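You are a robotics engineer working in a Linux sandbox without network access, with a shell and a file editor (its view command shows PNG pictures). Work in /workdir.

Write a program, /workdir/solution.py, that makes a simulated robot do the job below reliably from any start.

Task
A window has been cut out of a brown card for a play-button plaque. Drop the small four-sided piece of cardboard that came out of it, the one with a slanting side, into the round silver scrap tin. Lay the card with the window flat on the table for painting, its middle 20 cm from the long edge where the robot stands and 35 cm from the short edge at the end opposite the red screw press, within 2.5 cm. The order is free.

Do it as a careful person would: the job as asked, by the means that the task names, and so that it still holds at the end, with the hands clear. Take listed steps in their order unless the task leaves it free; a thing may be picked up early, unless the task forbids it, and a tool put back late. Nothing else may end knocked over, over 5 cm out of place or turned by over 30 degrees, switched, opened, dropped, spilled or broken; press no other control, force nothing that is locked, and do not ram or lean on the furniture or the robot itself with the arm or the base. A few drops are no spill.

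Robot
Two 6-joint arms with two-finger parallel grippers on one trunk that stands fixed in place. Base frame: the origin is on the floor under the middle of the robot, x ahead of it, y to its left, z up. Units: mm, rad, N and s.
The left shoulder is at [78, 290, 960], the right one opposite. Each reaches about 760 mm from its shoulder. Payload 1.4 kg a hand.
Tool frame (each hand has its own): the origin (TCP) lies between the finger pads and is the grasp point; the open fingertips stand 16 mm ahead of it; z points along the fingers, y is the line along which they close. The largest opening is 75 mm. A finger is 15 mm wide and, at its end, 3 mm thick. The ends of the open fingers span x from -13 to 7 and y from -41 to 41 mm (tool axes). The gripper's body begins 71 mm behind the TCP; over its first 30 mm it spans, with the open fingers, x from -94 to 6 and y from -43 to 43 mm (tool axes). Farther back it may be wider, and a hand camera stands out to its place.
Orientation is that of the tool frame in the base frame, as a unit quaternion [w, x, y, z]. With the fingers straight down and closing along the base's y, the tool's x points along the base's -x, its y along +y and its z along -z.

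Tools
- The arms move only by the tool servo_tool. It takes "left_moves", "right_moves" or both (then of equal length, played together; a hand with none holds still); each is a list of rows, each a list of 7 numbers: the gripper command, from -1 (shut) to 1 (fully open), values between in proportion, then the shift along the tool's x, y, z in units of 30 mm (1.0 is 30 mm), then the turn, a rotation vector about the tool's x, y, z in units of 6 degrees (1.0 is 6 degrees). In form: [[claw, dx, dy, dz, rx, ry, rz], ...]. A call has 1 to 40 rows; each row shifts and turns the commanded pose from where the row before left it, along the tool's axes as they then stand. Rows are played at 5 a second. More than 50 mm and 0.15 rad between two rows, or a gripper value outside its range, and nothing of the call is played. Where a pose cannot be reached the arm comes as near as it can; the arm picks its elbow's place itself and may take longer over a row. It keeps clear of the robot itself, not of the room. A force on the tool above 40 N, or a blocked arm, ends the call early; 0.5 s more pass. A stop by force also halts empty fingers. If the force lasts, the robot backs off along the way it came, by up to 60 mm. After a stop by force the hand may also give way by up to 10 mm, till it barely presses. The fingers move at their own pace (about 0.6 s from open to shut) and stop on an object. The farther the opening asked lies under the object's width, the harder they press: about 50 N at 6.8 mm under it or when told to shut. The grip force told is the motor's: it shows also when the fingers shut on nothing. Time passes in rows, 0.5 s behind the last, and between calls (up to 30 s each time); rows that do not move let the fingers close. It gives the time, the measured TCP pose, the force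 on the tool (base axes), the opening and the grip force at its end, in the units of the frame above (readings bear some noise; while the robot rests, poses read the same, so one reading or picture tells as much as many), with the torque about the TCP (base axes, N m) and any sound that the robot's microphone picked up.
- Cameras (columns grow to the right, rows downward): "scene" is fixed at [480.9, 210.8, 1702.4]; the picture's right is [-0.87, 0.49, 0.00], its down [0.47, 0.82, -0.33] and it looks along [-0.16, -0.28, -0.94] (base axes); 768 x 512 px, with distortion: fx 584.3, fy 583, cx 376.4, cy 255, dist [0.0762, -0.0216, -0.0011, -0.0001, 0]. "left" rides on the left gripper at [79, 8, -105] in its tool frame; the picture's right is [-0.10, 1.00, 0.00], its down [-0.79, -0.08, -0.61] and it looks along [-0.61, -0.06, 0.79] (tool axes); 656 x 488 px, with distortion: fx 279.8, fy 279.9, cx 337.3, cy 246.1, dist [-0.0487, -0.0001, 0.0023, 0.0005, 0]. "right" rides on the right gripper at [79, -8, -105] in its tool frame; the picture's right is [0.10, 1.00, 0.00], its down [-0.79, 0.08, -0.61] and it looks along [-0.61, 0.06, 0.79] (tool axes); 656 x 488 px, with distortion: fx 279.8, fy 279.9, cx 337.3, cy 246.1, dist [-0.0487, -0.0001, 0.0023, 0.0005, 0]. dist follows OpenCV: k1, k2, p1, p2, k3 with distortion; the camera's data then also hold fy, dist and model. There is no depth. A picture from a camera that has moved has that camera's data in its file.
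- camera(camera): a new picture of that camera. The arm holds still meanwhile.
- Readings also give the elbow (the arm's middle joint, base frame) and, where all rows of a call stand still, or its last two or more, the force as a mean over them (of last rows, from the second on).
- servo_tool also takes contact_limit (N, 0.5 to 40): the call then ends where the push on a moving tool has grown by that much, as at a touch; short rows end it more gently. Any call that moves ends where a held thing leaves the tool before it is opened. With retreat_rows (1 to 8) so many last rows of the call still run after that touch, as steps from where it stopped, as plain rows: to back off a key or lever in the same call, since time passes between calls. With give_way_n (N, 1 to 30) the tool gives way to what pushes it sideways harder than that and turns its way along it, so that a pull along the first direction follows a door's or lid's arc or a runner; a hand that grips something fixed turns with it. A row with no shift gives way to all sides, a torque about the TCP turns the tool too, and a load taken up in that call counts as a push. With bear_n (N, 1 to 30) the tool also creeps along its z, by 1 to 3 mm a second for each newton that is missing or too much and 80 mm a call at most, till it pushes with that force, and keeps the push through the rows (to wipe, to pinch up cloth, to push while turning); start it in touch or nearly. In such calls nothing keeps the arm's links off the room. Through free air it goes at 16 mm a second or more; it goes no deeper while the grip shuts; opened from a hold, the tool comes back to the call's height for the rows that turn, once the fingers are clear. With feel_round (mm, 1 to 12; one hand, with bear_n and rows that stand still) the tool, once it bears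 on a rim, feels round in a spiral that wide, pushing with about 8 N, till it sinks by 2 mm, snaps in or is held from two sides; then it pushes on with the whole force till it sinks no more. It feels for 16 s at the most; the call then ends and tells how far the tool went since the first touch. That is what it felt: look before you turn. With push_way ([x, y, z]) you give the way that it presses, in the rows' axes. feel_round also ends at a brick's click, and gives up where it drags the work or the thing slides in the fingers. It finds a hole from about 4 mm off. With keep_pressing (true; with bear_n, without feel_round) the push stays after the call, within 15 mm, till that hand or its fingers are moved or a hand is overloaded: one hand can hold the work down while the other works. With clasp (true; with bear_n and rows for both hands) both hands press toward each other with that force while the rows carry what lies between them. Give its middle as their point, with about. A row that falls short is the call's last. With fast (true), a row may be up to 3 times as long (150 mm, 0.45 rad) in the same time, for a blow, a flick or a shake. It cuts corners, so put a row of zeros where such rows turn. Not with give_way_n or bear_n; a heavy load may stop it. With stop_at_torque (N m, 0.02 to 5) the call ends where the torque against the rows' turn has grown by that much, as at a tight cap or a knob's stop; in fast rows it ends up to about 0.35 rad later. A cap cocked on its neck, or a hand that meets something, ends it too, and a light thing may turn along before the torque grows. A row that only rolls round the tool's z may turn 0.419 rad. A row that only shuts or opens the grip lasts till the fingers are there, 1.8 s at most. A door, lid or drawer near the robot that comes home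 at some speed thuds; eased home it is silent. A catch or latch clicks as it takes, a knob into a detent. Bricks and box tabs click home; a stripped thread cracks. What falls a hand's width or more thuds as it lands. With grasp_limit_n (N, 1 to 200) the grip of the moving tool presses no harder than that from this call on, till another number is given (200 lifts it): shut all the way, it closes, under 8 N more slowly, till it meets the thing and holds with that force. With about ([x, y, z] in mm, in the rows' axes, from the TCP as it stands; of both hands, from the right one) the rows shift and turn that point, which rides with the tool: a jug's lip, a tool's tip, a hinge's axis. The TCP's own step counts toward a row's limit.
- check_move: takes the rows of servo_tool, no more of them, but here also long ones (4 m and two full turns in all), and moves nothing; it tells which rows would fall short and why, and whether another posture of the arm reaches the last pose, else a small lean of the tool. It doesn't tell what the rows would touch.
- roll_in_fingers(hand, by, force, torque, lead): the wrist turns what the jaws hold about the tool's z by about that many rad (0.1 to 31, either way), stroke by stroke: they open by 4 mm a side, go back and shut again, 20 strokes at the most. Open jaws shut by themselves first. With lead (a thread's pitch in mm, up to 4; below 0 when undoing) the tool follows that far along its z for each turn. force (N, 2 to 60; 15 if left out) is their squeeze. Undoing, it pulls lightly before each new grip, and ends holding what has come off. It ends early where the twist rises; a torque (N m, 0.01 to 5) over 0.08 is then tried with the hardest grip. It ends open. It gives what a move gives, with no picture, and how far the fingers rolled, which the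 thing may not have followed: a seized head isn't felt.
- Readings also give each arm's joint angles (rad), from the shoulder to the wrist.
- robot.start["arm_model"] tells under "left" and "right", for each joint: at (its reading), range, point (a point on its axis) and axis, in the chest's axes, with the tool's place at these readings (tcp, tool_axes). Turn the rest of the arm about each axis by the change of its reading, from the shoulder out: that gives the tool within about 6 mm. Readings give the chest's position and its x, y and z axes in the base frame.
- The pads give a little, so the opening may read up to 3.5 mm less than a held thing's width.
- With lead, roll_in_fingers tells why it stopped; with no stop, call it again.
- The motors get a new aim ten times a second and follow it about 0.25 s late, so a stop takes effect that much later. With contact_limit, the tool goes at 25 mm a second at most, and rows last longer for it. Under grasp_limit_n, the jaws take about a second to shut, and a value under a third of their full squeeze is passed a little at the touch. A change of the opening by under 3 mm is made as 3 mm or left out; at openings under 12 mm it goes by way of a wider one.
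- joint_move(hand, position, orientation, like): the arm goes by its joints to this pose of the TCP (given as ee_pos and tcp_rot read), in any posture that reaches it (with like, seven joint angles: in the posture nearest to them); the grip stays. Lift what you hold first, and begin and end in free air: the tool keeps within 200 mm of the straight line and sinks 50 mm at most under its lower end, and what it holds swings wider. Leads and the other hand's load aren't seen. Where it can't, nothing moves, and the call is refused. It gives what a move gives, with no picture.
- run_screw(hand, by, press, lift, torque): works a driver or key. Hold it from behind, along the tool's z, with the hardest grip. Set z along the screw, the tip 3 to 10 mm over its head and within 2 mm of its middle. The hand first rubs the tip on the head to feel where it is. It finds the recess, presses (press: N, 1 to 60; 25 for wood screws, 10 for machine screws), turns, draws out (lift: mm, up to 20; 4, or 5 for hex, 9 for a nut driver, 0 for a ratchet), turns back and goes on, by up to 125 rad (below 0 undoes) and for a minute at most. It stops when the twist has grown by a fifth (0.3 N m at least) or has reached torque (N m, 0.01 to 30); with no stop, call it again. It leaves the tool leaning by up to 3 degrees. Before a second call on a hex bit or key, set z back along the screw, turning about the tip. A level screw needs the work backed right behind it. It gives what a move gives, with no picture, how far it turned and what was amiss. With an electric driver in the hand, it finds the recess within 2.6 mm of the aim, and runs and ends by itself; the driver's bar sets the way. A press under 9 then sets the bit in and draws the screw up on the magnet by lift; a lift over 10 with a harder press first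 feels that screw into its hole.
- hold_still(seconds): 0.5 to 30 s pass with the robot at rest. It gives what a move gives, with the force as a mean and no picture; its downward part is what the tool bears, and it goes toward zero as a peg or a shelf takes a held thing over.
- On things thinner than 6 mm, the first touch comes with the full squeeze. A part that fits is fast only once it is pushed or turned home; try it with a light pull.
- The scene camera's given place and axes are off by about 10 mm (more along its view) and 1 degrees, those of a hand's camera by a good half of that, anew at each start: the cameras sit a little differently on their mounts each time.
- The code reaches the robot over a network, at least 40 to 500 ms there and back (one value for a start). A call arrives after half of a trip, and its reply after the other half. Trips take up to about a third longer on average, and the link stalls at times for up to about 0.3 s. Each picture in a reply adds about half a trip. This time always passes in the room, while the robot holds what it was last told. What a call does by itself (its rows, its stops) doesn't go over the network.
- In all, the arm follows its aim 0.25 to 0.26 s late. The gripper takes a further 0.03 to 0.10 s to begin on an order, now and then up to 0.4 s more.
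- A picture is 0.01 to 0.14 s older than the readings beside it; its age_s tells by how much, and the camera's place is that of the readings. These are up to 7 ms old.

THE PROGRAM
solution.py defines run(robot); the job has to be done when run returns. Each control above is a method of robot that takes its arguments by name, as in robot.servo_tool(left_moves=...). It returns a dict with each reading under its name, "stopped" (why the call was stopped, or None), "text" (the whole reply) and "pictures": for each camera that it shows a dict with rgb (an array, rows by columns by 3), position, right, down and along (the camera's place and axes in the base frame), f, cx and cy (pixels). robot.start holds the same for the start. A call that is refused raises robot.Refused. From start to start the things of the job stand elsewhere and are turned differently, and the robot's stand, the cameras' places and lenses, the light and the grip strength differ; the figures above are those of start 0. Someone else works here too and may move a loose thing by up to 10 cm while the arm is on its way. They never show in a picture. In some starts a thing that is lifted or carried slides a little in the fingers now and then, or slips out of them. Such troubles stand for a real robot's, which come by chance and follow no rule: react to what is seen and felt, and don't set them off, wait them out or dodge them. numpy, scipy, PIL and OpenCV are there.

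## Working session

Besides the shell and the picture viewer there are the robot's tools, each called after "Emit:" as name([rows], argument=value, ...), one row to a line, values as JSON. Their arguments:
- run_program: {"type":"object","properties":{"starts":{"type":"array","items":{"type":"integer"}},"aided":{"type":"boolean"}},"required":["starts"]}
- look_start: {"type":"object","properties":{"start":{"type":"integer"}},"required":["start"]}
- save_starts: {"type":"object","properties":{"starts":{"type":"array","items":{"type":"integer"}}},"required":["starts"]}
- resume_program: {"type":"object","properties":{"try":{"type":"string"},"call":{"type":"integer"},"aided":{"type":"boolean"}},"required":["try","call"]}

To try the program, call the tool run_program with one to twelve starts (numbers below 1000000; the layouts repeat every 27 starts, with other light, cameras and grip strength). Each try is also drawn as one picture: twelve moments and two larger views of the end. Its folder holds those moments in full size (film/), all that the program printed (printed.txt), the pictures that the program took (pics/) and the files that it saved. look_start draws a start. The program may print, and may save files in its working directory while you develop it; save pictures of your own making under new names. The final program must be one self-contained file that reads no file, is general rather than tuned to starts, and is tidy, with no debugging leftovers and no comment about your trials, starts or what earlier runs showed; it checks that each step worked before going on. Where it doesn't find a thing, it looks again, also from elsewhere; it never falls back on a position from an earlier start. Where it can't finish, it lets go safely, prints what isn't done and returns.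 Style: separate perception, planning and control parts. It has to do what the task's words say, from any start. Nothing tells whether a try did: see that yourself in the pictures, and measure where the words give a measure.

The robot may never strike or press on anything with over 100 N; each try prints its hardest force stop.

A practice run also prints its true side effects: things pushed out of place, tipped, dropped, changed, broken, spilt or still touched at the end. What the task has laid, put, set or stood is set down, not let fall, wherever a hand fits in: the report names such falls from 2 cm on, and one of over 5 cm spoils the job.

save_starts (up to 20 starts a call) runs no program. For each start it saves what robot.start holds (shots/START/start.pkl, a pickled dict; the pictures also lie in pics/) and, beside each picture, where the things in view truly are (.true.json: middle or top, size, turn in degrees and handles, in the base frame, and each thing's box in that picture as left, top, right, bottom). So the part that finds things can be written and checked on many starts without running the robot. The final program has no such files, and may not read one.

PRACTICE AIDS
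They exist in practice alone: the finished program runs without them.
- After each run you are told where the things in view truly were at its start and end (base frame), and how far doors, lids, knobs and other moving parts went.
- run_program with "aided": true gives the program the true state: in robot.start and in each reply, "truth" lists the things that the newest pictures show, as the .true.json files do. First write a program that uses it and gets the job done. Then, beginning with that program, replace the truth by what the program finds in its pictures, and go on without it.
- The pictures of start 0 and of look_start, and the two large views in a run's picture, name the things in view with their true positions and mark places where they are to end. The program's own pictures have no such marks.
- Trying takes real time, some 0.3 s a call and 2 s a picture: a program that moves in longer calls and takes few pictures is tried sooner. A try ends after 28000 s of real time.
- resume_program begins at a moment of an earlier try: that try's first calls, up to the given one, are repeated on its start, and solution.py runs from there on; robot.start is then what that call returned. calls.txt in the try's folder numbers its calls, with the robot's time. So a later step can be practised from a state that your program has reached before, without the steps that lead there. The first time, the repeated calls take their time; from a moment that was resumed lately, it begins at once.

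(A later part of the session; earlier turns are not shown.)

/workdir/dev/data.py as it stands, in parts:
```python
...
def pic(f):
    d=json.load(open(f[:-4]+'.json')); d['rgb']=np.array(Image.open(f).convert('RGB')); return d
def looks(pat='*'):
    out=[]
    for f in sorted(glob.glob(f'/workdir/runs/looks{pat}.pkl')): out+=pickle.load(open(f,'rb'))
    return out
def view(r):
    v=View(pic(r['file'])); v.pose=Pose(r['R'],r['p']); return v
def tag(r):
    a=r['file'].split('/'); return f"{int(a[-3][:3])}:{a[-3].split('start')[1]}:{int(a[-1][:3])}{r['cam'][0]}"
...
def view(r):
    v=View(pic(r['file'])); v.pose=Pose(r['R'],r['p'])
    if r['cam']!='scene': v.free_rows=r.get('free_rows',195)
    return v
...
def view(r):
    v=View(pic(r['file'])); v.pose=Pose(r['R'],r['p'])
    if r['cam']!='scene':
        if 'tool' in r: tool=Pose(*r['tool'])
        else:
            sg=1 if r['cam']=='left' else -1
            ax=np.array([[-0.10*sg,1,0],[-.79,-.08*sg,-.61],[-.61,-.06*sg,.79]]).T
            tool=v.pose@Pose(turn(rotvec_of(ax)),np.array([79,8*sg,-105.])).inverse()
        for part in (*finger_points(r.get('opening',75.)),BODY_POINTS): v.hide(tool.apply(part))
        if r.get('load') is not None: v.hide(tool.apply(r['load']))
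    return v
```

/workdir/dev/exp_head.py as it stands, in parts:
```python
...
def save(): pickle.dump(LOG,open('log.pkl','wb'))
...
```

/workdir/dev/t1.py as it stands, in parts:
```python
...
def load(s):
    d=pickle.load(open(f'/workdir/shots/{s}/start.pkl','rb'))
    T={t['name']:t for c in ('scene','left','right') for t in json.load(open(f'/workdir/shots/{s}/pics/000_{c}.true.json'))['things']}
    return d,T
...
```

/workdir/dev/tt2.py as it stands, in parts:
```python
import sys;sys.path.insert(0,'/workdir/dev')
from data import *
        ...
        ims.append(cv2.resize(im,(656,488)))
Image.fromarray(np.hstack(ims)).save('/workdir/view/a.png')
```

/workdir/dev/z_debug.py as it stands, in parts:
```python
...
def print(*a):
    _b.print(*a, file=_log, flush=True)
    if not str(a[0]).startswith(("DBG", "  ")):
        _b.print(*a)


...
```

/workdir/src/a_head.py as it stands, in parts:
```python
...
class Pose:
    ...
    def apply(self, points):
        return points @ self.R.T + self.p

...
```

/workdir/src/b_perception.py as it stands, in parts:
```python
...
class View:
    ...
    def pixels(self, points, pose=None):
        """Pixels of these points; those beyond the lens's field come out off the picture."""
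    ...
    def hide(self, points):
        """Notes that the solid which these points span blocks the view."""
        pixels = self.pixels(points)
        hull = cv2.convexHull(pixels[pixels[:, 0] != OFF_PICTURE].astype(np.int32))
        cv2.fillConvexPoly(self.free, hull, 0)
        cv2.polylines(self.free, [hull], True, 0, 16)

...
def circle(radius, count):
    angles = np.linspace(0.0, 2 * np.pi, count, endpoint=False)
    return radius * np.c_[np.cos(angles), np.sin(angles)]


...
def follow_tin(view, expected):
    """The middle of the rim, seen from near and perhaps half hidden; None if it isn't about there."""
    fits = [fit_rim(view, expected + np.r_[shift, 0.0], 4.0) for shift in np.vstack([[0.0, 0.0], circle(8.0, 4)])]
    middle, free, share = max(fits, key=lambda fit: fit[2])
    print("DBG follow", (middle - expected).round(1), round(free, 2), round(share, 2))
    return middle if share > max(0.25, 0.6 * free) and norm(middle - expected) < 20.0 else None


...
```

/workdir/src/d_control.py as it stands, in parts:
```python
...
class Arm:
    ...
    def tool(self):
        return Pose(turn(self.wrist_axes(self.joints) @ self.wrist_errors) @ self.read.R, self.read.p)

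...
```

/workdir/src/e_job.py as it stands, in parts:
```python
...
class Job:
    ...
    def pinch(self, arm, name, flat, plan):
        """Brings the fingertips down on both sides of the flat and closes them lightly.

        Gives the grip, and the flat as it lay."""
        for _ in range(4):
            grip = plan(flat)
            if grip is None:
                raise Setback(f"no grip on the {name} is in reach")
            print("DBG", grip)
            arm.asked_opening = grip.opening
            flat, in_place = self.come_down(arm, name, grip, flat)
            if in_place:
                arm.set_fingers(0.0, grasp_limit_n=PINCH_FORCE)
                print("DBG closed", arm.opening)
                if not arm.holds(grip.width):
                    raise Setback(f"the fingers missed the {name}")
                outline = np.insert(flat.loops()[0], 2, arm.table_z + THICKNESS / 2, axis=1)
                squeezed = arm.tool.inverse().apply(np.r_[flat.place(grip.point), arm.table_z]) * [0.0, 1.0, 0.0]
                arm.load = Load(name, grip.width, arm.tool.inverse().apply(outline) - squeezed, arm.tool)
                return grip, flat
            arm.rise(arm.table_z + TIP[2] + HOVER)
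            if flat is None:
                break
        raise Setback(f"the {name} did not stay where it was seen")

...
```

Emit:
run_program(starts=[9,10,11,12,13,14,15,18], aided=true)

```text
start 9: the program ran to its end; ended at 77 s after 58 calls; force stops 0; side effects: none; picture: runs/012_start9/film.png
truly, at the start (base frame, mm): cardboard cut-out middle [424.0, -90.0, 761.0], turned -90.0 degrees; scrap tin middle [510.0, -183.0, 781.0], turned 128.0 degrees; window card middle [450.0, 220.0, 761.0], turned -90.0 degrees; front strip top [450.0, -400.0, 760.0], turned -90.0 degrees; cardboard offcut middle [497.0, -196.0, 765.0], turned 136.0 degrees; cardboard offcut middle [510.0, -183.0, 765.0], turned 130.0 degrees; cardboard offcut middle [524.0, -171.0, 765.0], turned 124.0 degrees; sponge middle [650.0, 325.0, 776.0]; face card middle [695.0, 75.0, 761.0], turned -96.0 degrees
truly, at the end (base frame, mm): cardboard cut-out middle [516.0, -184.0, 781.0], turned -67.0 degrees; scrap tin middle [510.0, -183.0, 781.0], turned 128.0 degrees; window card middle [522.0, 51.0, 761.0], turned -89.0 degrees; front strip top [450.0, -400.0, 760.0], turned -90.0 degrees; press-out ring middle [638.0, -590.0, 775.0], turned -90.0 degrees; cardboard offcut middle [497.0, -196.0, 765.0], turned 137.0 degrees; sponge middle [650.0, 325.0, 776.0]; cardboard offcut middle [524.0, -171.0, 765.0], turned 124.0 degrees
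truly, parts that move: board clip turns from 0 (shut) to 28 (open) degrees: -0 at the start, -0 to -0 on the way, -0 at the end
Done: the cut-out is in the tin and the card lies at its place.

start 10: the program ran to its end; ended at 382 s after 260 calls; force stops 0; side effects: none; picture: runs/012_start10/film.png
truly, at the start (base frame, mm): cardboard cut-out middle [424.0, -40.0, 761.0], turned -90.0 degrees; scrap tin middle [474.0, -206.0, 781.0], turned -134.0 degrees; window card middle [450.0, 270.0, 761.0], turned -90.0 degrees; front strip top [450.0, -350.0, 760.0], turned -90.0 degrees; cardboard offcut middle [460.0, -194.0, 765.0], turned -138.0 degrees; cardboard offcut middle [474.0, -206.0, 765.0], turned -132.0 degrees; cardboard offcut middle [488.0, -217.0, 765.0], turned -126.0 degrees
truly, at the end (base frame, mm): cardboard cut-out middle [474.0, -207.0, 779.0], turned -83.0 degrees; scrap tin middle [474.0, -206.0, 781.0], turned -134.0 degrees; window card middle [529.0, 104.0, 761.0], turned -88.0 degrees; front strip top [450.0, -350.0, 760.0], turned -90.0 degrees; cardboard offcut middle [488.0, -217.0, 765.0], turned -126.0 degrees; press-out ring middle [638.0, -540.0, 775.0], turned -90.0 degrees; sponge middle [650.0, 375.0, 776.0]
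truly, parts that move: board clip turns from 0 (shut) to 28 (open) degrees: -0 at the start, -0 to -0 on the way, -0 at the end
Setback: the cut-out did not stay where it was seen
Setback: the tin did not stay where it was seen
Setback: the tin did not stay where it was seen
Setback: the tin did not stay where it was seen
Setback: the tin did not stay where it was seen
Setback: the cut-out slipped out of the fingers
Not done: the cut-out is not in the tin (the cut-out slipped out of the fingers).

start 11: the program ran to its end; ended at 461 s after 315 calls; force stops 0; side effects: none; picture: runs/012_start11/film.png
truly, at the start (base frame, mm): cardboard cut-out middle [424.0, -90.0, 761.0], turned -90.0 degrees; scrap tin middle [520.0, -63.0, 781.0], turned -105.0 degrees; window card middle [450.0, 220.0, 761.0], turned -90.0 degrees; front strip top [450.0, -400.0, 760.0], turned -90.0 degrees; cardboard offcut middle [502.0, -59.0, 765.0], turned -109.0 degrees; cardboard offcut middle [520.0, -63.0, 765.0], turned -103.0 degrees; cardboard offcut middle [538.0, -66.0, 765.0], turned -97.0 degrees; sponge middle [650.0, 325.0, 776.0]
truly, at the end (base frame, mm): cardboard cut-out middle [398.0, -147.0, 761.0], turned -85.0 degrees; scrap tin middle [520.0, -63.0, 781.0], turned -105.0 degrees; window card middle [523.0, 55.0, 761.0], turned -90.0 degrees; front strip top [450.0, -400.0, 760.0], turned -90.0 degrees; press-out ring middle [638.0, -590.0, 775.0], turned -90.0 degrees; sponge middle [650.0, 325.0, 776.0]
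truly, parts that move: board clip turns from 0 (shut) to 28 (open) degrees: -0 at the start, -0 to -0 on the way, -0 at the end
Setback: the tin did not stay where it was seen
Setback: the tin did not stay where it was seen
Setback: the tin did not stay where it was seen
Setback: the tin did not stay where it was seen
Setback: the tin did not stay where it was seen
Setback: the tin did not stay where it was seen
Not done: the cut-out is not in the tin (the tin did not stay where it was seen).

start 12: the program ran to its end; ended at 111 s after 66 calls; force stops 0; side effects: none; picture: runs/012_start12/film.png
truly, at the start (base frame, mm): cardboard cut-out middle [474.0, -40.0, 761.0], turned -90.0 degrees; scrap tin middle [574.0, -250.0, 781.0], turned 124.0 degrees; window card middle [500.0, 270.0, 761.0], turned -90.0 degrees; front strip top [500.0, -350.0, 760.0], turned -90.0 degrees; cardboard offcut middle [560.0, -262.0, 765.0], turned 132.0 degrees; cardboard offcut middle [574.0, -250.0, 765.0], turned 126.0 degrees; cardboard offcut middle [588.0, -239.0, 765.0], turned 120.0 degrees
truly, at the end (base frame, mm): cardboard cut-out middle [577.0, -249.0, 781.0], turned -59.0 degrees; scrap tin middle [574.0, -250.0, 781.0], turned 124.0 degrees; window card middle [573.0, 99.0, 761.0], turned -89.0 degrees; front strip top [500.0, -350.0, 760.0], turned -90.0 degrees; cardboard offcut middle [588.0, -239.0, 765.0], turned 120.0 degrees; press-out ring middle [688.0, -540.0, 775.0], turned -90.0 degrees; sponge middle [700.0, 375.0, 776.0]
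truly, parts that move: board clip turns from 0 (shut) to 28 (open) degrees: -0 at the start, -0 to -0 on the way, -0 at the end
Setback: the cut-out did not stay where it was seen
Done: the cut-out is in the tin and the card lies at its place.

start 13: the program ran to its end; ended at 428 s after 311 calls; force stops 0; side effects: none; picture: runs/012_start13/film.png
truly, at the start (base frame, mm): cardboard cut-out middle [424.0, -40.0, 761.0], turned -90.0 degrees; scrap tin middle [494.0, -162.0, 781.0], turned 36.0 degrees; window card middle [450.0, 270.0, 761.0], turned -90.0 degrees; front strip top [450.0, -350.0, 760.0], turned -90.0 degrees; cardboard offcut middle [482.0, -149.0, 765.0], turned 44.0 degrees; cardboard offcut middle [494.0, -162.0, 765.0], turned 38.0 degrees; cardboard offcut middle [505.0, -176.0, 765.0], turned 32.0 degrees
truly, at the end (base frame, mm): cardboard cut-out middle [458.0, -41.0, 761.0], turned -90.0 degrees; scrap tin middle [494.0, -162.0, 781.0], turned 36.0 degrees; window card middle [521.0, 103.0, 761.0], turned -89.0 degrees; front strip top [450.0, -350.0, 760.0], turned -90.0 degrees; press-out ring middle [638.0, -540.0, 775.0], turned -90.0 degrees; sponge middle [650.0, 375.0, 776.0]; cardboard offcut middle [505.0, -176.0, 765.0], turned 32.0 degrees; cardboard offcut middle [494.0, -162.0, 765.0], turned 38.0 degrees; cardboard offcut middle [482.0, -149.0, 765.0], turned 44.0 degrees
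truly, parts that move: board clip turns from 0 (shut) to 28 (open) degrees: -0 at the start, -0 to -0 on the way, -0 at the end
Setback: the tin did not stay where it was seen
Setback: the tin did not stay where it was seen
Setback: the tin did not stay where it was seen
Setback: the tin did not stay where it was seen
Setback: the tin did not stay where it was seen
Setback: the tin did not stay where it was seen
Not done: the cut-out is not in the tin (the tin did not stay where it was seen).

start 14: the program ran to its end; ended at 149 s after 101 calls; force stops 0; side effects: none; picture: runs/012_start14/film.png
truly, at the start (base frame, mm): cardboard cut-out middle [524.0, -90.0, 761.0], turned -90.0 degrees; scrap tin middle [639.0, -90.0, 781.0], turned 162.0 degrees; window card middle [550.0, 220.0, 761.0], turned -90.0 degrees; front strip top [550.0, -400.0, 760.0], turned -90.0 degrees; cardboard offcut middle [635.0, -108.0, 765.0], turned 170.0 degrees; cardboard offcut middle [639.0, -90.0, 765.0], turned 164.0 degrees; cardboard offcut middle [644.0, -73.0, 765.0], turned 158.0 degrees
truly, at the end (base frame, mm): cardboard cut-out middle [641.0, -89.0, 782.0], turned -54.0 degrees; scrap tin middle [639.0, -90.0, 781.0], turned 162.0 degrees; window card middle [550.0, 220.0, 761.0], turned -90.0 degrees; front strip top [550.0, -400.0, 760.0], turned -90.0 degrees
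truly, parts that move: board clip turns from 0 (shut) to 28 (open) degrees: -0 at the start, -0 to -0 on the way, -0 at the end
Setback: the card did not stay where it was seen
Setback: the card did not stay where it was seen
Setback: the card did not stay where it was seen
Setback: the card did not stay where it was seen
Setback: the card did not stay where it was seen
Setback: the card did not stay where it was seen
Not done: the card is not at its place (the card did not stay where it was seen).

start 15: the program ran to its end; ended at 108 s after 62 calls; force stops 0; side effects: none; picture: runs/012_start15/film.png
truly, at the start (base frame, mm): cardboard cut-out middle [524.0, -40.0, 761.0], turned -90.0 degrees; scrap tin middle [608.0, -37.0, 781.0], turned 76.0 degrees; window card middle [550.0, 270.0, 761.0], turned -90.0 degrees; front strip top [550.0, -350.0, 760.0], turned -90.0 degrees; cardboard offcut middle [590.0, -35.0, 765.0], turned 84.0 degrees; cardboard offcut middle [608.0, -38.0, 765.0], turned 78.0 degrees; cardboard offcut middle [626.0, -40.0, 765.0], turned 72.0 degrees
truly, at the end (base frame, mm): cardboard cut-out middle [611.0, -35.0, 780.0], turned -49.0 degrees; scrap tin middle [608.0, -37.0, 781.0], turned 76.0 degrees; window card middle [628.0, 98.0, 761.0], turned -89.0 degrees; front strip top [550.0, -350.0, 760.0], turned -90.0 degrees; press-out ring middle [738.0, -540.0, 775.0], turned -90.0 degrees
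truly, parts that move: board clip turns from 0 (shut) to 28 (open) degrees: -0 at the start, -0 to -0 on the way, -0 at the end
Done: the cut-out is in the tin and the card lies at its place.

start 18: the program ran to its end; ended at 428 s after 320 calls; force stops 0; side effects: none; picture: runs/012_start18/film.png
truly, at the start (base frame, mm): cardboard cut-out middle [574.0, -40.0, 761.0], turned -90.0 degrees; scrap tin middle [654.0, -51.0, 781.0], turned -95.0 degrees; window card middle [600.0, 270.0, 761.0], turned -90.0 degrees; front strip top [600.0, -350.0, 760.0], turned -90.0 degrees; cardboard offcut middle [636.0, -51.0, 765.0], turned -99.0 degrees
truly, at the end (base frame, mm): cardboard cut-out middle [600.0, -133.0, 761.0], turned -87.0 degrees; scrap tin middle [654.0, -51.0, 781.0], turned -95.0 degrees; window card middle [600.0, 270.0, 761.0], turned -90.0 degrees
truly, parts that move: board clip turns from 0 (shut) to 28 (open) degrees: -0 at the start, -0 to -0 on the way, -0 at the end
Setback: the tin did not stay where it was seen
Setback: the tin did not stay where it was seen
Setback: the tin did not stay where it was seen
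Setback: the tin did not stay where it was seen
Setback: the tin did not stay where it was seen
Setback: the cut-out did not stay where it was seen
Setback: the card did not stay where it was seen
Setback: the card did not stay where it was seen
Setback: the card did not stay where it was seen
Setback: the card did not stay where it was seen
Setback: the card did not stay where it was seen
Setback: the card did not stay where it was seen
Not done: the cut-out is not in the tin (the cut-out did not stay where it was seen).
Not done: the card is not at its place (the card did not stay where it was seen).
```

```bash
cd /workdir && ls runs/012_start10 && for s in 10 11 13 18 9 12 14 15; do echo == $s; grep "follow\|DBG dip\|DBG drop" runs/012_start$s/log.txt | head -8 | cut -c1-140; done; echo; grep -v "settle\|touch" runs/012_start14/log.txt | cut -c1-190 | sed -n '/edges/,$p' | head -24
```

```text
calls.txt
film
film.png
log.txt
pics
printed.txt
records.pkl
solution.py
== 10
DBG drop [-18.  -4.  21.] [ 15. -55.   0.] dip 4.0 r 29.596038988205784
DBG follow [-12.2 -11.7   0.4] 1.0 0.31
DBG dip 50.0 piece-tin [ 0.6  0.4 66.7] 
DBG drop [-18.  -4.  21.] [ 13. -55.   0.] dip 4.0 r 29.596038511686427
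DBG follow [-10.2   0.3   1.5] 1.0 0.27
DBG dip 50.0 piece-tin [ 4.  -0.2 78.3] 
DBG drop [-18.  -4.  21.] [ 13. -55.  -0.] dip 4.0 r 29.59603939146768
DBG follow [-9.2  2.3  1.5] 1.0 0.31
== 11
DBG drop [-16.  -8.  22.] [ 28. -50.  -0.] dip 4.000000000000114 r 30.699839728804896
DBG follow [10.  14.5 -0.4] 1.0 0.34
DBG dip 50.0 piece-tin [ 3.8  0.4 75.9] 
DBG drop [-16.  -8.  22.] [ 28. -50.   0.] dip 4.000000000000114 r 30.69984060551202
DBG follow [16.8  2.2 -0.2] 1.0 0.31
DBG dip 50.0 piece-tin [ 0.7  2.1 64.6] 
DBG drop [-16.  -8.  22.] [ 28. -50.   0.] dip 4.000000000000114 r 30.699841528507232
DBG follow [11.2 14.6  0.4] 1.0 0.34
== 13
DBG drop [-17.  -5.  22.] [ 18. -50.   0.] dip 4.0 r 30.817143395976654
DBG follow [10.8  6.9 -1.7] 1.0 0.43
DBG dip 50.0 piece-tin [ 0.8  0.5 63.7] 
DBG drop [-17.  -5.  22.] [ 18. -50.   0.] dip 4.0 r 30.817144038009186
DBG follow [11.7 13.2 -1.1] 1.0 0.41
DBG dip 50.0 piece-tin [ 2.1 -0.6 69. ] 
DBG drop [-17.  -5.  22.] [ 18. -50.   0.] dip 4.0 r 30.81714302211249
DBG follow [ 8.4 12.8 -0.1] 1.0 0.39
== 18
DBG drop [ -5. -16.  29.] [ 24. -55.  30.] dip 2.0 r 31.24882631793159
DBG follow [5.3 3.7 3.2] 1.0 0.44
DBG dip 50.0 piece-tin [ 4.7 -0.  71.6] 
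DBG drop [ -5. -15.  29.] [ 23. -55.  30.] dip 2.0 r 31.24882716695795
DBG follow [ 0.5 10.1  3.1] 1.0 0.46
DBG dip 50.0 piece-tin [ 4.6 -0.4 73.2] 
DBG drop [ -5. -15.  29.] [ 23. -55.  30.] dip 2.0 r 31.24882657798184
DBG follow [-0.1  9.9  3.3] 1.0 0.46
== 9
DBG drop [-18.  -4.  22.] [ 15. -55.   0.] dip 4.0 r 30.678125988736223
DBG follow [-0.6 -4.4  4.5] 1.0 0.86
DBG dip 50.0 piece-tin [ 0.9  1.1 64.6] 
DBG follow [-1.7  0.7 -0.2] 1.0 0.77
DBG dip 25.0 piece-tin [-0.8 -0.3 45.1] 
DBG follow [ 0.2  1.4 -1. ] 0.39 0.33
DBG dip 0.0 piece-tin [ 1.4 -1.3 19.8] 
== 12
DBG drop [ -9. -13.  28.] [  5. -55.  30.] dip 2.0 r 31.265824306689286
DBG follow [-2.6 -2.7  1.5] 1.0 0.86
DBG dip 50.0 piece-tin [ 3.7  0.4 74.1] 
DBG follow [-0.7 -0.4 -0.7] 1.0 0.83
DBG dip 25.0 piece-tin [ 5.9 -2.1 45.5] 
DBG follow [-1.6 -0.9 -0.4] 0.68 0.49
DBG dip 0.0 piece-tin [ 6.  -1.7 20.3] 
== 14
DBG drop [-10. -11.  25.] [ 19. -55.  15.] dip 6.0 r 29.57093650534459
DBG follow [ 1.4  1.5 -1.6] 1.0 0.9
DBG dip 50.0 piece-tin [ 4.1 -0.1 62.4] 
DBG follow [-0.8 -0.4 -1.1] 1.0 0.94
DBG dip 25.0 piece-tin [ 5.4 -1.2 42.7] 
DBG follow [-0.3  0.7 -0.7] 0.51 0.43
DBG dip 0.0 piece-tin [ 5.9 -0.6 19.5] 
== 15
DBG drop [-11. -12.  25.] [ 26. -55.  15.] dip 4.0 r 31.075864043205335
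DBG follow [0.7 0.2 2.7] 1.0 0.91
DBG dip 50.0 piece-tin [ 3.5  1.1 60.8] 
DBG follow [-1.5 -1.  -1. ] 1.0 0.83
DBG dip 25.0 piece-tin [ 3.8 -0.9 41.8] 
DBG follow [ 3.1  5.  -0.5] 0.47 0.32
DBG dip 0.0 piece-tin [ 4.2 -0.5 20.2] 

DBG edges 130.49155496250302 179.927264351253 [623.02153391  54.12997394]
DBG Grip(point=(-4.0, 29.3), across=1.5707963267948966, width=12.5, opening=36.0, pitch=np.float64(0.5235987755982988), flipped=False)
   pic 38 left
DBG look left {'card': ([553.5, 220.6], 0.5, False)} tin None z 752.6 [-3.9 -1.1 -0.7] True 
   pic 40 left
DBG look left {'card': ([552.4, 218.4], 0.4, False)} tin None z 752.9 [-3.9 -1.2 -0.6] True 
   pic 44 left
DBG look left {} tin None z 752.9 [-3.9 -1.2 -0.6] True 
Setback: the card did not stay where it was seen
   pic 47 left
DBG look left {'card': ([552.5, 218.8], 0.6, False)} tin None z 751.7 [-4.  -1.3 -0.6] True 
DBG edges 130.38587962234595 180.14796362868213 [622.87112564  49.29838899]
DBG Grip(point=(-4.0, 29.3), across=1.5707963267948966, width=12.5, opening=36.0, pitch=np.float64(0.5235987755982988), flipped=False)
   pic 49 left
DBG look left {'card': ([553.1, 218.2], 0.4, False)} tin None z 752.9 [-3.9 -1.2 -0.6] True 
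   pic 52 left
DBG look left {'card': ([552.5, 218.5], 0.4, False)} tin None z 753.0 [-3.9 -1.2 -0.6] True 
   pic 55 left
DBG look left {} tin None z 753.0 [-3.9 -1.2 -0.6] True 
Setback: the card did not stay where it was seen
   pic 58 left
DBG look left {'card': ([552.4, 218.5], 0.6, False)} tin None z 751.9 [-4.  -1.4 -0.6] True 
DBG edges 130.3383298071659 180.06481128040727 [622.79745314  48.86798393]
DBG Grip(point=(-4.0, 29.3), across=1.5707963267948966, width=12.5, opening=36.0, pitch=np.float64(0.5235987755982988), flipped=False)
```

```bash
cd /workdir && cat > dev/collect.py <<'E'
import sys,glob,pickle,os
for n in sys.argv[1:]:
    out=[]
    for run in sorted(glob.glob(f'/workdir/runs/{int(n):03d}_start*')):
        if not os.path.exists(run+'/records.pkl'): continue
        files=[f for f in sorted(glob.glob(run+'/pics/*.png')) if '/000_' not in f]
        for r in pickle.load(open(run+'/records.pkl','rb')):
            if r['index']-1>=len(files): continue
            r['file']=files[r['index']-1]; r['start']=int(run.split('start')[1]); assert r['cam'] in r['file'],(r['cam'],r['file'])
            out.append(r)
    pickle.dump(out,open(f'/workdir/runs/looks{int(n):03d}.pkl','wb')); print(n,len(out))
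E
python3 dev/collect.py 12; python3 - <<'E'
s=open('/workdir/dev/data.py').read()
s=s.replace("""v.hide(tool.apply(part))
    return v""","""v.hide(tool.apply(part))
        if r.get('load') is not None: v.hide(tool.apply(r['load']))
    return v""")
open('/workdir/dev/data.py','w').write(s)
E
cat > dev/td.py <<'E'
import sys;sys.path.insert(0,'/workdir/dev')
from data import *
ims=[];seen={}
for r in looks(sys.argv[1]):
    if r.get('tin') is not None and str(r['start']) in sys.argv[2:]:
        seen[r['start']]=seen.get(r['start'],0)+1
        if seen[r['start']]>3: continue
        v=view(r); im=pic(r['file'])['rgb'].copy(); m=follow_tin(v,r['tin'])
        for c,col in((r['tin'],(255,0,0)),(m,(0,255,0))):
            if c is not None:
                for p in v.pixels(c+np.c_[circle(38.6,24),np.zeros(24)]): cv2.circle(im,tuple(int(x) for x in p),1,col,-1)
        p=v.pixels(Pose(*r['tool']).apply(r['load'])); cv2.polylines(im,[p.astype(np.int32)],True,(255,255,0),1)
        cv2.putText(im,tag(r),(165,285),0,.6,(255,0,0),2); ims.append(im[:300,160:520])
while len(ims)%3: ims.append(ims[0]*0)
Image.fromarray(np.vstack([np.hstack(ims[i:i+3]) for i in range(0,len(ims),3)])).save('/workdir/view/a.png')
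E
python3 dev/td.py 012 10 11 13 18 >/dev/null
```

```text
12 523
```

View /workdir/view/a.png

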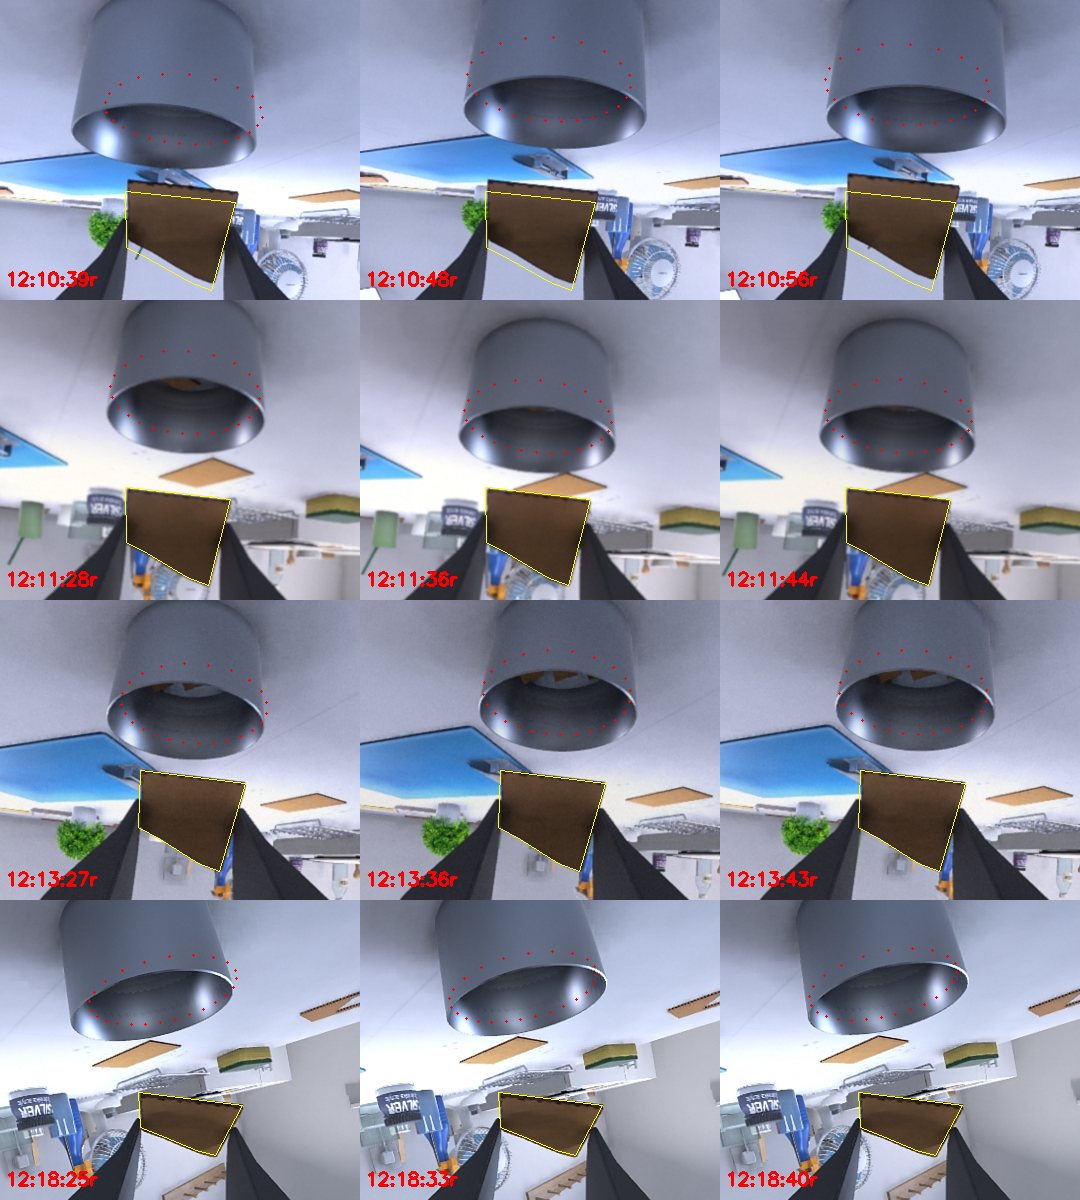

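```bash
cd /workdir && for s in 9 10 11 12 13 14 15 18; do echo == $s; grep "in tool\|closed\|left the tool" runs/012_start$s/log.txt | sed 's/.*in tool//; s/tool tilt.*opening//; s/DBG closed/\nCLOSED/' | uniq | tr -s ' ' | tr '\n' ' ' | sed 's/CLOSED/\n CLOSED/g' | cut -c1-330 | head -9; echo; done; grep -v "settle\|touch" runs/012_start10/log.txt | cut -c1-170 | sed -n 10,36p
```

```text
== 9
 
 CLOSED 47.5  [-7. -1. 18.] 47.5  [-5. 1. 16.] 47.5  [-5. 1. 17.] 47.5  [-5. 0. 16.] 47.5  [-6. 0. 17.] 47.5  [-6. -1. 16.] 47.5  [22. -1. 49.] 56.5  
 CLOSED 11.0  [-17. -29. 18.] 11.0  [-18. -28. 18.] 11.0  [-17. -26. 18.] 11.0  [-18. -26. 18.] 11.0  [-18. -25. 19.] 11.0  [-18. -25. 18.] 11.0  [-19. -34. 18.] 35.6 

== 10
 
 CLOSED 47.7  [ -3. -15. 22.] 47.7  [13. -4. 32.] 47.7  [13. -6. 32.] 47.7  [-2. -4. 19.] 47.7  [ 2. -4. 21.] 47.7  [13. -4. 32.] 47.7  [-2. -4. 19.] 47.7  [ 1. -3. 20.] 47.7  [15. -5. 33.] 47.7  [ 0. -3. 19.] 47.7  [ 3. -3. 20.] 47.7  [15. -6. 32.] 47.7  [ 1. -4. 19.] 47.7  [ 3. -3. 20.] 47.7  [ 4. -16. 22.] 47.7  [ 3. -16. 21.
 CLOSED 47.7  [ -2. -15. 22.] 47.5  [ 8. -4. 31.] 47.5  [ 8. -5. 32.] 47.5  [-7. -4. 19.] 47.5  [-3. -4. 21.] 47.5  [ 7. -4. 32.] 47.5  [-7. -3. 19.] 47.5  [-4. -3. 20.] 47.5  [ 8. -6. 31.] 47.5  [-8. -4. 18.] 47.5  [-5. -3. 20.] 47.5  [13. -5. 32.] 47.5  [-2. -4. 18.] 47.5  [ 2. -3. 20.] 47.5  [ 8. -15. 22.] 47.4  [ 7. -15. 20.
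 CLOSED 47.7  [ -3. -15. 22.] 47.7  [ 8. -4. 32.] 47.7  [ 7. -5. 32.] 47.7  [-8. -5. 18.] 47.7  [-4. -4. 20.] 47.7  [ 7. -3. 32.] 47.7  [-2. -4. 19.] 47.7  [ 1. -4. 22.] 47.7  [12. -5. 33.] 47.7  [ 0. -4. 19.] 47.7  [ 4. -3. 21.] 47.7  [15. -5. 32.] 47.7  [ 1. -4. 19.] 47.7  [ 4. -3. 21.] 47.7  [ 4. -17. 22.] 47.7  [ 2. -17. 21.
 CLOSED 47.7  [ -2. -15. 23.] 47.7  [10. -4. 32.] 47.7  [-6. -5. 18.] 47.7  [-1. -5. 21.] 47.7  [ 9. -3. 31.] 47.7  [-5. -4. 19.] 47.7  [-1. -3. 20.] 47.7  [13. -5. 32.] 47.7  [-2. -3. 19.] 47.7  [ 1. -3. 20.] 47.7  [13. -3. 31.] 47.7  [ 2. -4. 20.] 47.7  [ 5. -3. 21.] 47.7  [ 5. -16. 22.] 47.7  [ 7. -17. 21.] 47.5  [ 9. -17. 21
 CLOSED 47.7  [ -6. -15. 22.] 47.7  [13. -5. 32.] 47.7  [-1. -5. 20.] 47.7  [ 3. -5. 21.] 47.7  [14. -4. 32.] 47.7  [ 5. -3. 19.] 47.7  [ 8. -3. 21.] 47.7  [19. -5. 32.] 47.7  call 232 stopped in row 5 (right hand): the held thing left the tool; the commanded pose is now the measured one []  [ 41. -5. 132.] 19.5 DBG short: ['sto
 CLOSED 10.9  [-22. -29. 16.] 10.9  [-22. -29. 15.] 10.9  [-22. -30. 16.] 10.9  [-23. -31. 16.] 10.9  [-22. -31. 17.] 10.9  [-26. -28. 19.] 10.9  [-25. -28. 19.] 10.9 

== 11
 
 CLOSED 47.8  [-9. -5. 16.] 47.8  [ 1. -8. 20.] 47.8  [-8. -7. 17.] 47.8  [-7. -7. 20.] 47.8  [ 2. -4. 20.] 47.8  [ 2. -5. 20.] 47.8  [-8. -7. 18.] 47.8  [-6. -6. 20.] 47.8  [ 2. -4. 20.] 47.8  [ 2. -5. 21.] 47.8  [-8. -7. 18.] 47.8  [-7. -7. 20.] 47.8  [ 2. -3. 21.] 47.8  [-9. -8. 17.] 47.8  [-6. -7. 19.] 47.8  [-9. -4. 15.] 47
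 CLOSED 47.5  [-9. -4. 16.] 47.5  [ 2. -7. 20.] 47.5  [-8. -7. 18.] 47.5  [-6. -6. 20.] 47.5  [ 2. -4. 21.] 47.5  [-8. -7. 18.] 47.5  [-7. -7. 20.] 47.5  [ 2. -4. 21.] 47.5  [-7. -6. 17.] 47.5  [-7. -6. 21.] 47.5  [ 2. -4. 21.] 47.5  [-8. -7. 18.] 47.5  [-7. -7. 20.] 47.5  [-9. -4. 15.] 47.5  [-10. -5. 15.] 47.5  [-9. -5. 14.] 4
 CLOSED 47.8  [-10. -4. 16.] 47.8  [ 1. -6. 20.] 47.8  [-9. -7. 17.] 47.8  [-8. -7. 20.] 47.8  [ 1. -4. 20.] 47.8  [-9. -7. 17.] 47.8  [-8. -7. 20.] 47.8  [ 1. -5. 20.] 47.8  [-9. -6. 17.] 47.8  [-7. -7. 20.] 47.8  [ 1. -4. 20.] 47.8  [-9. -7. 17.] 47.8  [-8. -7. 20.] 47.8  [-9. -3. 15.] 47.8  [-10. -5. 14.] 47.8  [-9. -4. 15.] 
 CLOSED 48.0  [-11. -5. 16.] 48.0  [-0. -7. 21.] 48.0  [-10. -7. 18.] 48.0  [-7. -6. 20.] 48.0  [ 0. -4. 21.] 48.0  [-10. -6. 17.] 48.0  [-7. -5. 20.] 48.0  [-0. -5. 20.] 48.0  [-10. -6. 17.] 48.0  [-8. -7. 20.] 48.0  [ 1. -4. 21.] 48.0  [-9. -7. 17.] 48.0  [-8. -7. 20.] 48.0  [-10. -4. 15.] 48.0  [-11. -6. 14.] 48.0  [-10. -5. 
 CLOSED 47.8  [-9. -5. 15.] 47.8  [ 0. -7. 20.] 47.8  [-8. -7. 18.] 47.8  [-7. -7. 20.] 47.8  [ 1. -4. 21.] 47.8  [ 1. -4. 20.] 47.8  [-9. -7. 18.] 47.8  [-7. -7. 20.] 47.8  [ 1. -4. 20.] 47.8  [ 1. -4. 21.] 47.8  [-9. -7. 17.] 47.8  [-7. -6. 20.] 47.8  [ 1. -4. 21.] 47.8  [ 1. -4. 20.] 47.8  [-9. -7. 17.] 47.8  [-7. -6. 19.] 47
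 CLOSED 47.8  [-10. -5. 15.] 47.8  [ 1. -8. 20.] 47.8  [-8. -7. 17.] 47.8  [-7. -7. 20.] 47.8  [ 1. -4. 20.] 47.8  [-8. -6. 17.] 47.8  [-8. -7. 20.] 47.8  [ 1. -4. 20.] 47.8  [-9. -7. 17.] 47.8  [-7. -6. 20.] 47.8  [ 1. -5. 20.] 47.8  [-9. -7. 17.] 47.8  [-7. -8. 20.] 47.8  [-9. -4. 16.] 47.8  [-9. -5. 14.] 47.8  [-9. -5. 15.] 4
 CLOSED 10.3  [-14. -28. 18.] 10.3  [-15. -25. 18.] 10.3  [-15. -24. 18.] 10.3  [-16. -23. 19.] 10.3  [-17. -22. 19.] 10.3  [-16. -22. 20.] 10.3  [-15. -21. 20.] 10.3 

== 12
 
 CLOSED 47.5  [ 0. 0. 20.] 47.5  [-0. 2. 19.] 47.5  [-1. 2. 19.] 47.5  [-1. 3. 19.] 47.5  [31. -7. 44.] 57.6  
 CLOSED 10.8  [ 4. -28. 17.] 10.8  [ 3. -27. 16.] 10.8  [ 3. -26. 16.] 10.8  [ 4. -26. 18.] 10.8  [ 3. -25. 17.] 10.8  [ 4. -25. 18.] 11.2 

== 13
 
 CLOSED 47.5  [-10. -6. 18.] 47.5  [ 0. -2. 25.] 47.5  [-1. -3. 25.] 47.5  [-8. -5. 17.] 47.5  [-6. -3. 18.] 47.5  [-1. -2. 25.] 47.5  [-8. -5. 17.] 47.5  [-6. -2. 19.] 47.5  [-0. -3. 25.] 47.5  [-8. -4. 16.] 47.5  [-6. -3. 19.] 47.5  [-1. -3. 25.] 47.5  [-8. -4. 16.] 47.5  [-6. -4. 18.] 47.5  [-11. -8. 17.] 47.5  [-11. -7. 16.]
 CLOSED 47.5  [-11. -7. 18.] 47.5  [ 0. -2. 25.] 47.5  [-0. -2. 25.] 47.5  [-8. -5. 16.] 47.5  [-6. -2. 18.] 47.5  [-1. -2. 25.] 47.5  [-8. -5. 16.] 47.5  [-6. -3. 18.] 47.5  [-0. -2. 25.] 47.5  [-8. -5. 17.] 47.5  [-6. -5. 18.] 47.5  [ 0. -2. 25.] 47.5  [-7. -4. 17.] 47.5  [-5. -3. 19.] 47.5  [-11. -7. 16.] 47.5  [-11. -7. 17.]
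 CLOSED 47.5  [-9. -8. 18.] 47.8  [ 3. -2. 26.] 47.8  [ 2. -3. 25.] 47.8  [-6. -3. 16.] 47.8  [-3. -3. 19.] 47.8  [ 2. -2. 26.] 47.8  [-6. -3. 16.] 47.8  [-4. -3. 19.] 47.8  [ 2. -3. 25.] 47.8  [-6. -5. 16.] 47.8  [-4. -3. 19.] 47.8  [ 2. -2. 25.] 47.8  [-6. -4. 16.] 47.8  [-4. -3. 18.] 47.8  [-9. -8. 16.] 47.8  [-10. -8. 17.] 4
 CLOSED 47.8  [-11. -6. 17.] 47.8  [-3. -3. 25.] 47.8  [-2. -4. 24.] 47.8  [-10. -5. 17.] 47.8  [-8. -4. 18.] 47.8  [-2. -2. 25.] 47.8  [-10. -4. 16.] 47.8  [-8. -3. 18.] 47.8  [-3. -3. 24.] 47.8  [-9. -5. 16.] 47.8  [-8. -3. 18.] 47.8  [-3. -2. 25.] 47.8  [-9. -4. 16.] 47.8  [-7. -2. 18.] 47.8  [-13. -7. 16.] 47.8  [-13. -8. 16
 CLOSED 47.8  [-9. -5. 17.] 47.8  [ 1. -2. 26.] 47.8  [-7. -4. 16.] 47.8  [-5. -3. 19.] 47.8  [ 1. -2. 26.] 47.8  [-7. -3. 16.] 47.8  [-6. -4. 19.] 47.8  [ 1. -3. 26.] 47.8  [-7. -4. 16.] 47.8  [-6. -3. 19.] 47.8  [ 1. -3. 26.] 47.8  [-7. -4. 16.] 47.8  [-5. -3. 18.] 47.8  [-10. -8. 16.] 47.8  [-10. -8. 17.] 47.8  [-10. -8. 16.]
 CLOSED 47.8  [-11. -6. 17.] 47.8  [-2. -3. 25.] 47.8  [-2. -2. 25.] 47.8  [-9. -3. 16.] 47.8  [-8. -2. 17.] 47.8  [-2. -2. 25.] 47.8  [-10. -5. 16.] 47.8  [-9. -4. 19.] 47.8  [-2. -2. 25.] 47.8  [-10. -5. 16.] 47.8  [-8. -3. 18.] 47.8  [-2. -2. 24.] 47.8  [-9. -5. 16.] 47.8  [-8. -3. 19.] 47.8  [-13. -8. 17.] 47.8  [-12. -7. 17
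 CLOSED 10.5  [-20. -27. 16.] 10.5  [-21. -25. 15.] 10.5  [-21. -23. 15.] 10.5  [-21. -21. 16.] 10.5  [-21. -20. 16.] 10.5  [-18. -18. 17.] 10.5  [-18. -19. 17.] 10.5 

== 14
 
 CLOSED 47.6  [-4. 3. 18.] 47.6  [ 0. 6. 11.] 47.6  [-1. 5. 10.] 47.6  [-0. 5. 11.] 47.6  [-1. 5. 10.] 47.6  [-0. 4. 10.] 47.6  [24. 2. 36.] 57.4 

== 15
 
 CLOSED 47.8  [-5. -2. 19.] 47.8  [-3. 1. 17.] 47.8  [-3. 2. 17.] 47.8  [-3. 1. 17.] 47.8  [-3. 1. 16.] 47.8  [28. -3. 45.] 56.7  
 CLOSED 10.5  [ 5. -29. 12.] 10.5  [ 4. -29. 11.] 10.5  [ 5. -30. 11.] 10.5  [ 6. -31. 11.] 10.5  [ 1. -28. 20.] 10.5  [ 0. -28. 19.] 10.5  [ -0. -29. 17.] 10.5  [ -0. -28. 17.] 10.5  [ 2. -20. 18.] 36.5 

== 18
 
 CLOSED 47.7  [ 8. -5. 24.] 47.7  [10. -5. 28.] 47.7  [ 3. -8. 25.] 47.7  [ 6. -4. 25.] 47.7  [10. -4. 29.] 47.7  [ 3. -8. 25.] 47.7  [ 7. -4. 25.] 47.7  [ 9. -6. 27.] 47.7  [ 4. -7. 25.] 47.7  [ 7. -5. 26.] 47.7  [10. -5. 28.] 47.7  [ 4. -8. 25.] 47.7  [ 8. -4. 25.] 47.7  [ 8. -6. 23.] 47.7  [ 5. -7. 23.] 47.7  [ 5. -6. 24.] 47
 CLOSED 47.6  [ 8. -2. 24.] 47.6  [13. 3. 29.] 47.6  [ 3. -8. 25.] 47.6  [ 8. -3. 24.] 47.6  [12. 2. 29.] 47.6  [ 3. -7. 24.] 47.6  [ 7. -3. 24.] 47.6  [12. 2. 28.] 47.6  [ 3. -8. 24.] 47.6  [ 8. -4. 24.] 47.6  [12. 2. 28.] 47.6  [ 3. -7. 24.] 47.6  [ 8. -4. 25.] 47.6  [ 6. -0. 22.] 47.6  [ 4. -2. 22.] 47.6  [ 4. -2. 22.] 47.7  
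 CLOSED 47.5  [12. 1. 23.] 47.5  [12. -4. 27.] 47.5  [ 5. -8. 23.] 47.5  [ 9. -4. 24.] 47.5  [13. -4. 27.] 47.5  [ 5. -8. 24.] 47.5  [10. -4. 22.] 47.5  [12. -3. 27.] 47.5  [ 5. -7. 23.] 47.5  [10. -3. 22.] 47.5  [13. -4. 27.] 47.5  [ 5. -8. 23.] 47.5  [11. -3. 23.] 47.5  [11. 1. 21.] 47.5  [ 9. -0. 21.] 47.5  [ 7. -1. 21.] 47.5
 CLOSED 47.5  [10. 0. 23.] 47.5  [12. 2. 28.] 47.5  [ 3. -8. 24.] 47.5  [ 7. -4. 24.] 47.5  [13. 3. 29.] 47.5  [ 3. -7. 25.] 47.5  [ 9. -2. 24.] 47.5  [12. 3. 29.] 47.5  [ 3. -8. 24.] 47.5  [ 9. -3. 23.] 47.5  [13. 3. 28.] 47.5  [ 3. -7. 24.] 47.5  [ 9. -2. 24.] 47.5  [10. 1. 22.] 47.5  [ 7. 1. 21.] 47.5  [ 7. 0. 22.] 47.5  
 CLOSED 47.6  [ 4. -2. 25.] 47.6  [ 9. -4. 29.] 47.6  [ 3. -8. 25.] 47.6  [ 8. -4. 26.] 47.6  [10. -4. 29.] 47.6  [ 2. -8. 26.] 47.6  [ 7. -4. 24.] 47.6  [10. -5. 29.] 47.6  [ 3. -8. 25.] 47.6  [ 8. -4. 25.] 47.6  [10. -3. 29.] 47.6  [ 3. -7. 26.] 47.6  [ 9. -3. 24.] 47.6  [ 4. -3. 25.] 47.6  [ 4. -2. 24.] 47.6 

DBG look right {'cut-out': ([425.9, -29.2], 0.4, False)} tin [ 475.4 -195.9  806.6] z 765.4 [ 3.9  0.5 -0.5] True 
   pic 9 right
DBG look right {'cut-out': ([420.8, -20.7], -0.0, False)} tin [ 469.9 -186.8  806. ] z 765.9 [ 4.1  0.8 -0.6] True 
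DBG Grip(point=(-11.0, 0.0), across=1.5707963267948966, width=49.0, opening=68.0, pitch=np.float64(0.0), flipped=False)
   pic 11 right
DBG look right {'cut-out': ([423.7, -23.1], -0.2, False)} tin [ 472.8 -189.8  804.6] z 763.7 [ 4.6  1.1 -0.6] True 
   TRUE cardboard cut-out (472.0, -70.0, 761.0) -96.0 0 
   pic 14 right
DBG look right {} tin None z 763.7 [ 4.6  1.1 -0.6] True 
Setback: the cut-out did not stay where it was seen
   pic 17 right
DBG look right {'cut-out': ([474.6, -64.2], -6.2, False)} tin [ 476.1 -200.5  806.9] z 764.4 [ 4.7  1.1 -0.6] True 
   pic 19 right
DBG look right {'cut-out': ([475.0, -54.4], -5.8, False)} tin [ 476.6 -189.9  809.1] z 766.1 [ 4.9  1.1 -0.6] True 
DBG Grip(point=(-11.0, 0.0), across=1.5707963267948966, width=49.0, opening=68.0, pitch=np.float64(0.0), flipped=False)
   pic 21 right
DBG look right {'cut-out': ([479.7, -55.8], -6.0, False)} tin [ 480.9 -191.   808.2] z 765.2 [ 5.2  1.4 -0.6] True 
   pic 23 right
DBG look right {'cut-out': ([479.3, -55.9], -6.0, False)} tin None z 764.8 [ 5.4  1.7 -0.7] True 
   pic 28 right
DBG look right {'cut-out': ([479.6, -55.4], -5.8, False)} tin None z 763.9 [ 5.6  1.8 -0.7] True 
   TRUE cardboard cut-out (472.0, -69.0, 761.0) -97.0 0 
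DBG closed 47.7
   TRUE cardboard cut-out (468.0, -71.0, 821.0) -97.0 1 in tool [ -3. -15.  22.] tool tilt 1 opening 47.7
DBG drop [-18.  -4.  21.] [ 15. -55.   0.] dip 4.0 r 29.596038988205784
   TRUE cardboard cut-out (482.0, -194.0, 843.0) -76.0 54 in tool [13. -4. 32.] tool tilt 54 opening 47.7
   pic 32 right
```

```bash
cd /workdir && python3 - <<'E'
import sys;sys.path.insert(0,'/workdir/dev')
from data import *
L=looks('012')
for s in (14,18,10,12):
    print(s,[ (tag(r),round(r['tool'][1][2]),round(r['opening'])) for r in L if r['start']==s and r['cam']!='scene' and r['tool'][1][2]<795][:12])
E
```

```text
14 [('12:14:17r', 787, 68), ('12:14:20r', 776, 68), ('12:14:49l', 783, 36), ('12:14:54l', 770, 36), ('12:14:64l', 782, 36), ('12:14:68l', 770, 36), ('12:14:78l', 782, 36), ('12:14:81l', 770, 36), ('12:14:91l', 780, 36), ('12:14:95l', 770, 36), ('12:14:104l', 781, 36), ('12:14:107l', 770, 36)]
18 [('12:18:20r', 784, 68), ('12:18:78r', 794, 68), ('12:18:82r', 783, 68), ('12:18:132r', 794, 68), ('12:18:138r', 784, 68), ('12:18:188r', 795, 69), ('12:18:194r', 783, 69), ('12:18:243r', 795, 69), ('12:18:246r', 784, 69), ('12:18:297r', 785, 68)]
10 [('12:10:17r', 790, 68), ('12:10:28r', 790, 68), ('12:10:34r', 781, 68), ('12:10:88r', 793, 69), ('12:10:92r', 781, 69), ('12:10:143r', 792, 69), ('12:10:146r', 781, 69), ('12:10:196r', 789, 69), ('12:10:202r', 782, 69), ('12:10:248r', 794, 68), ('12:10:251r', 781, 68), ('12:10:281l', 785, 36)]
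12 [('12:12:17r', 788, 68), ('12:12:30r', 789, 68), ('12:12:34r', 778, 68), ('12:12:62l', 787, 36), ('12:12:65l', 777, 36)]
```

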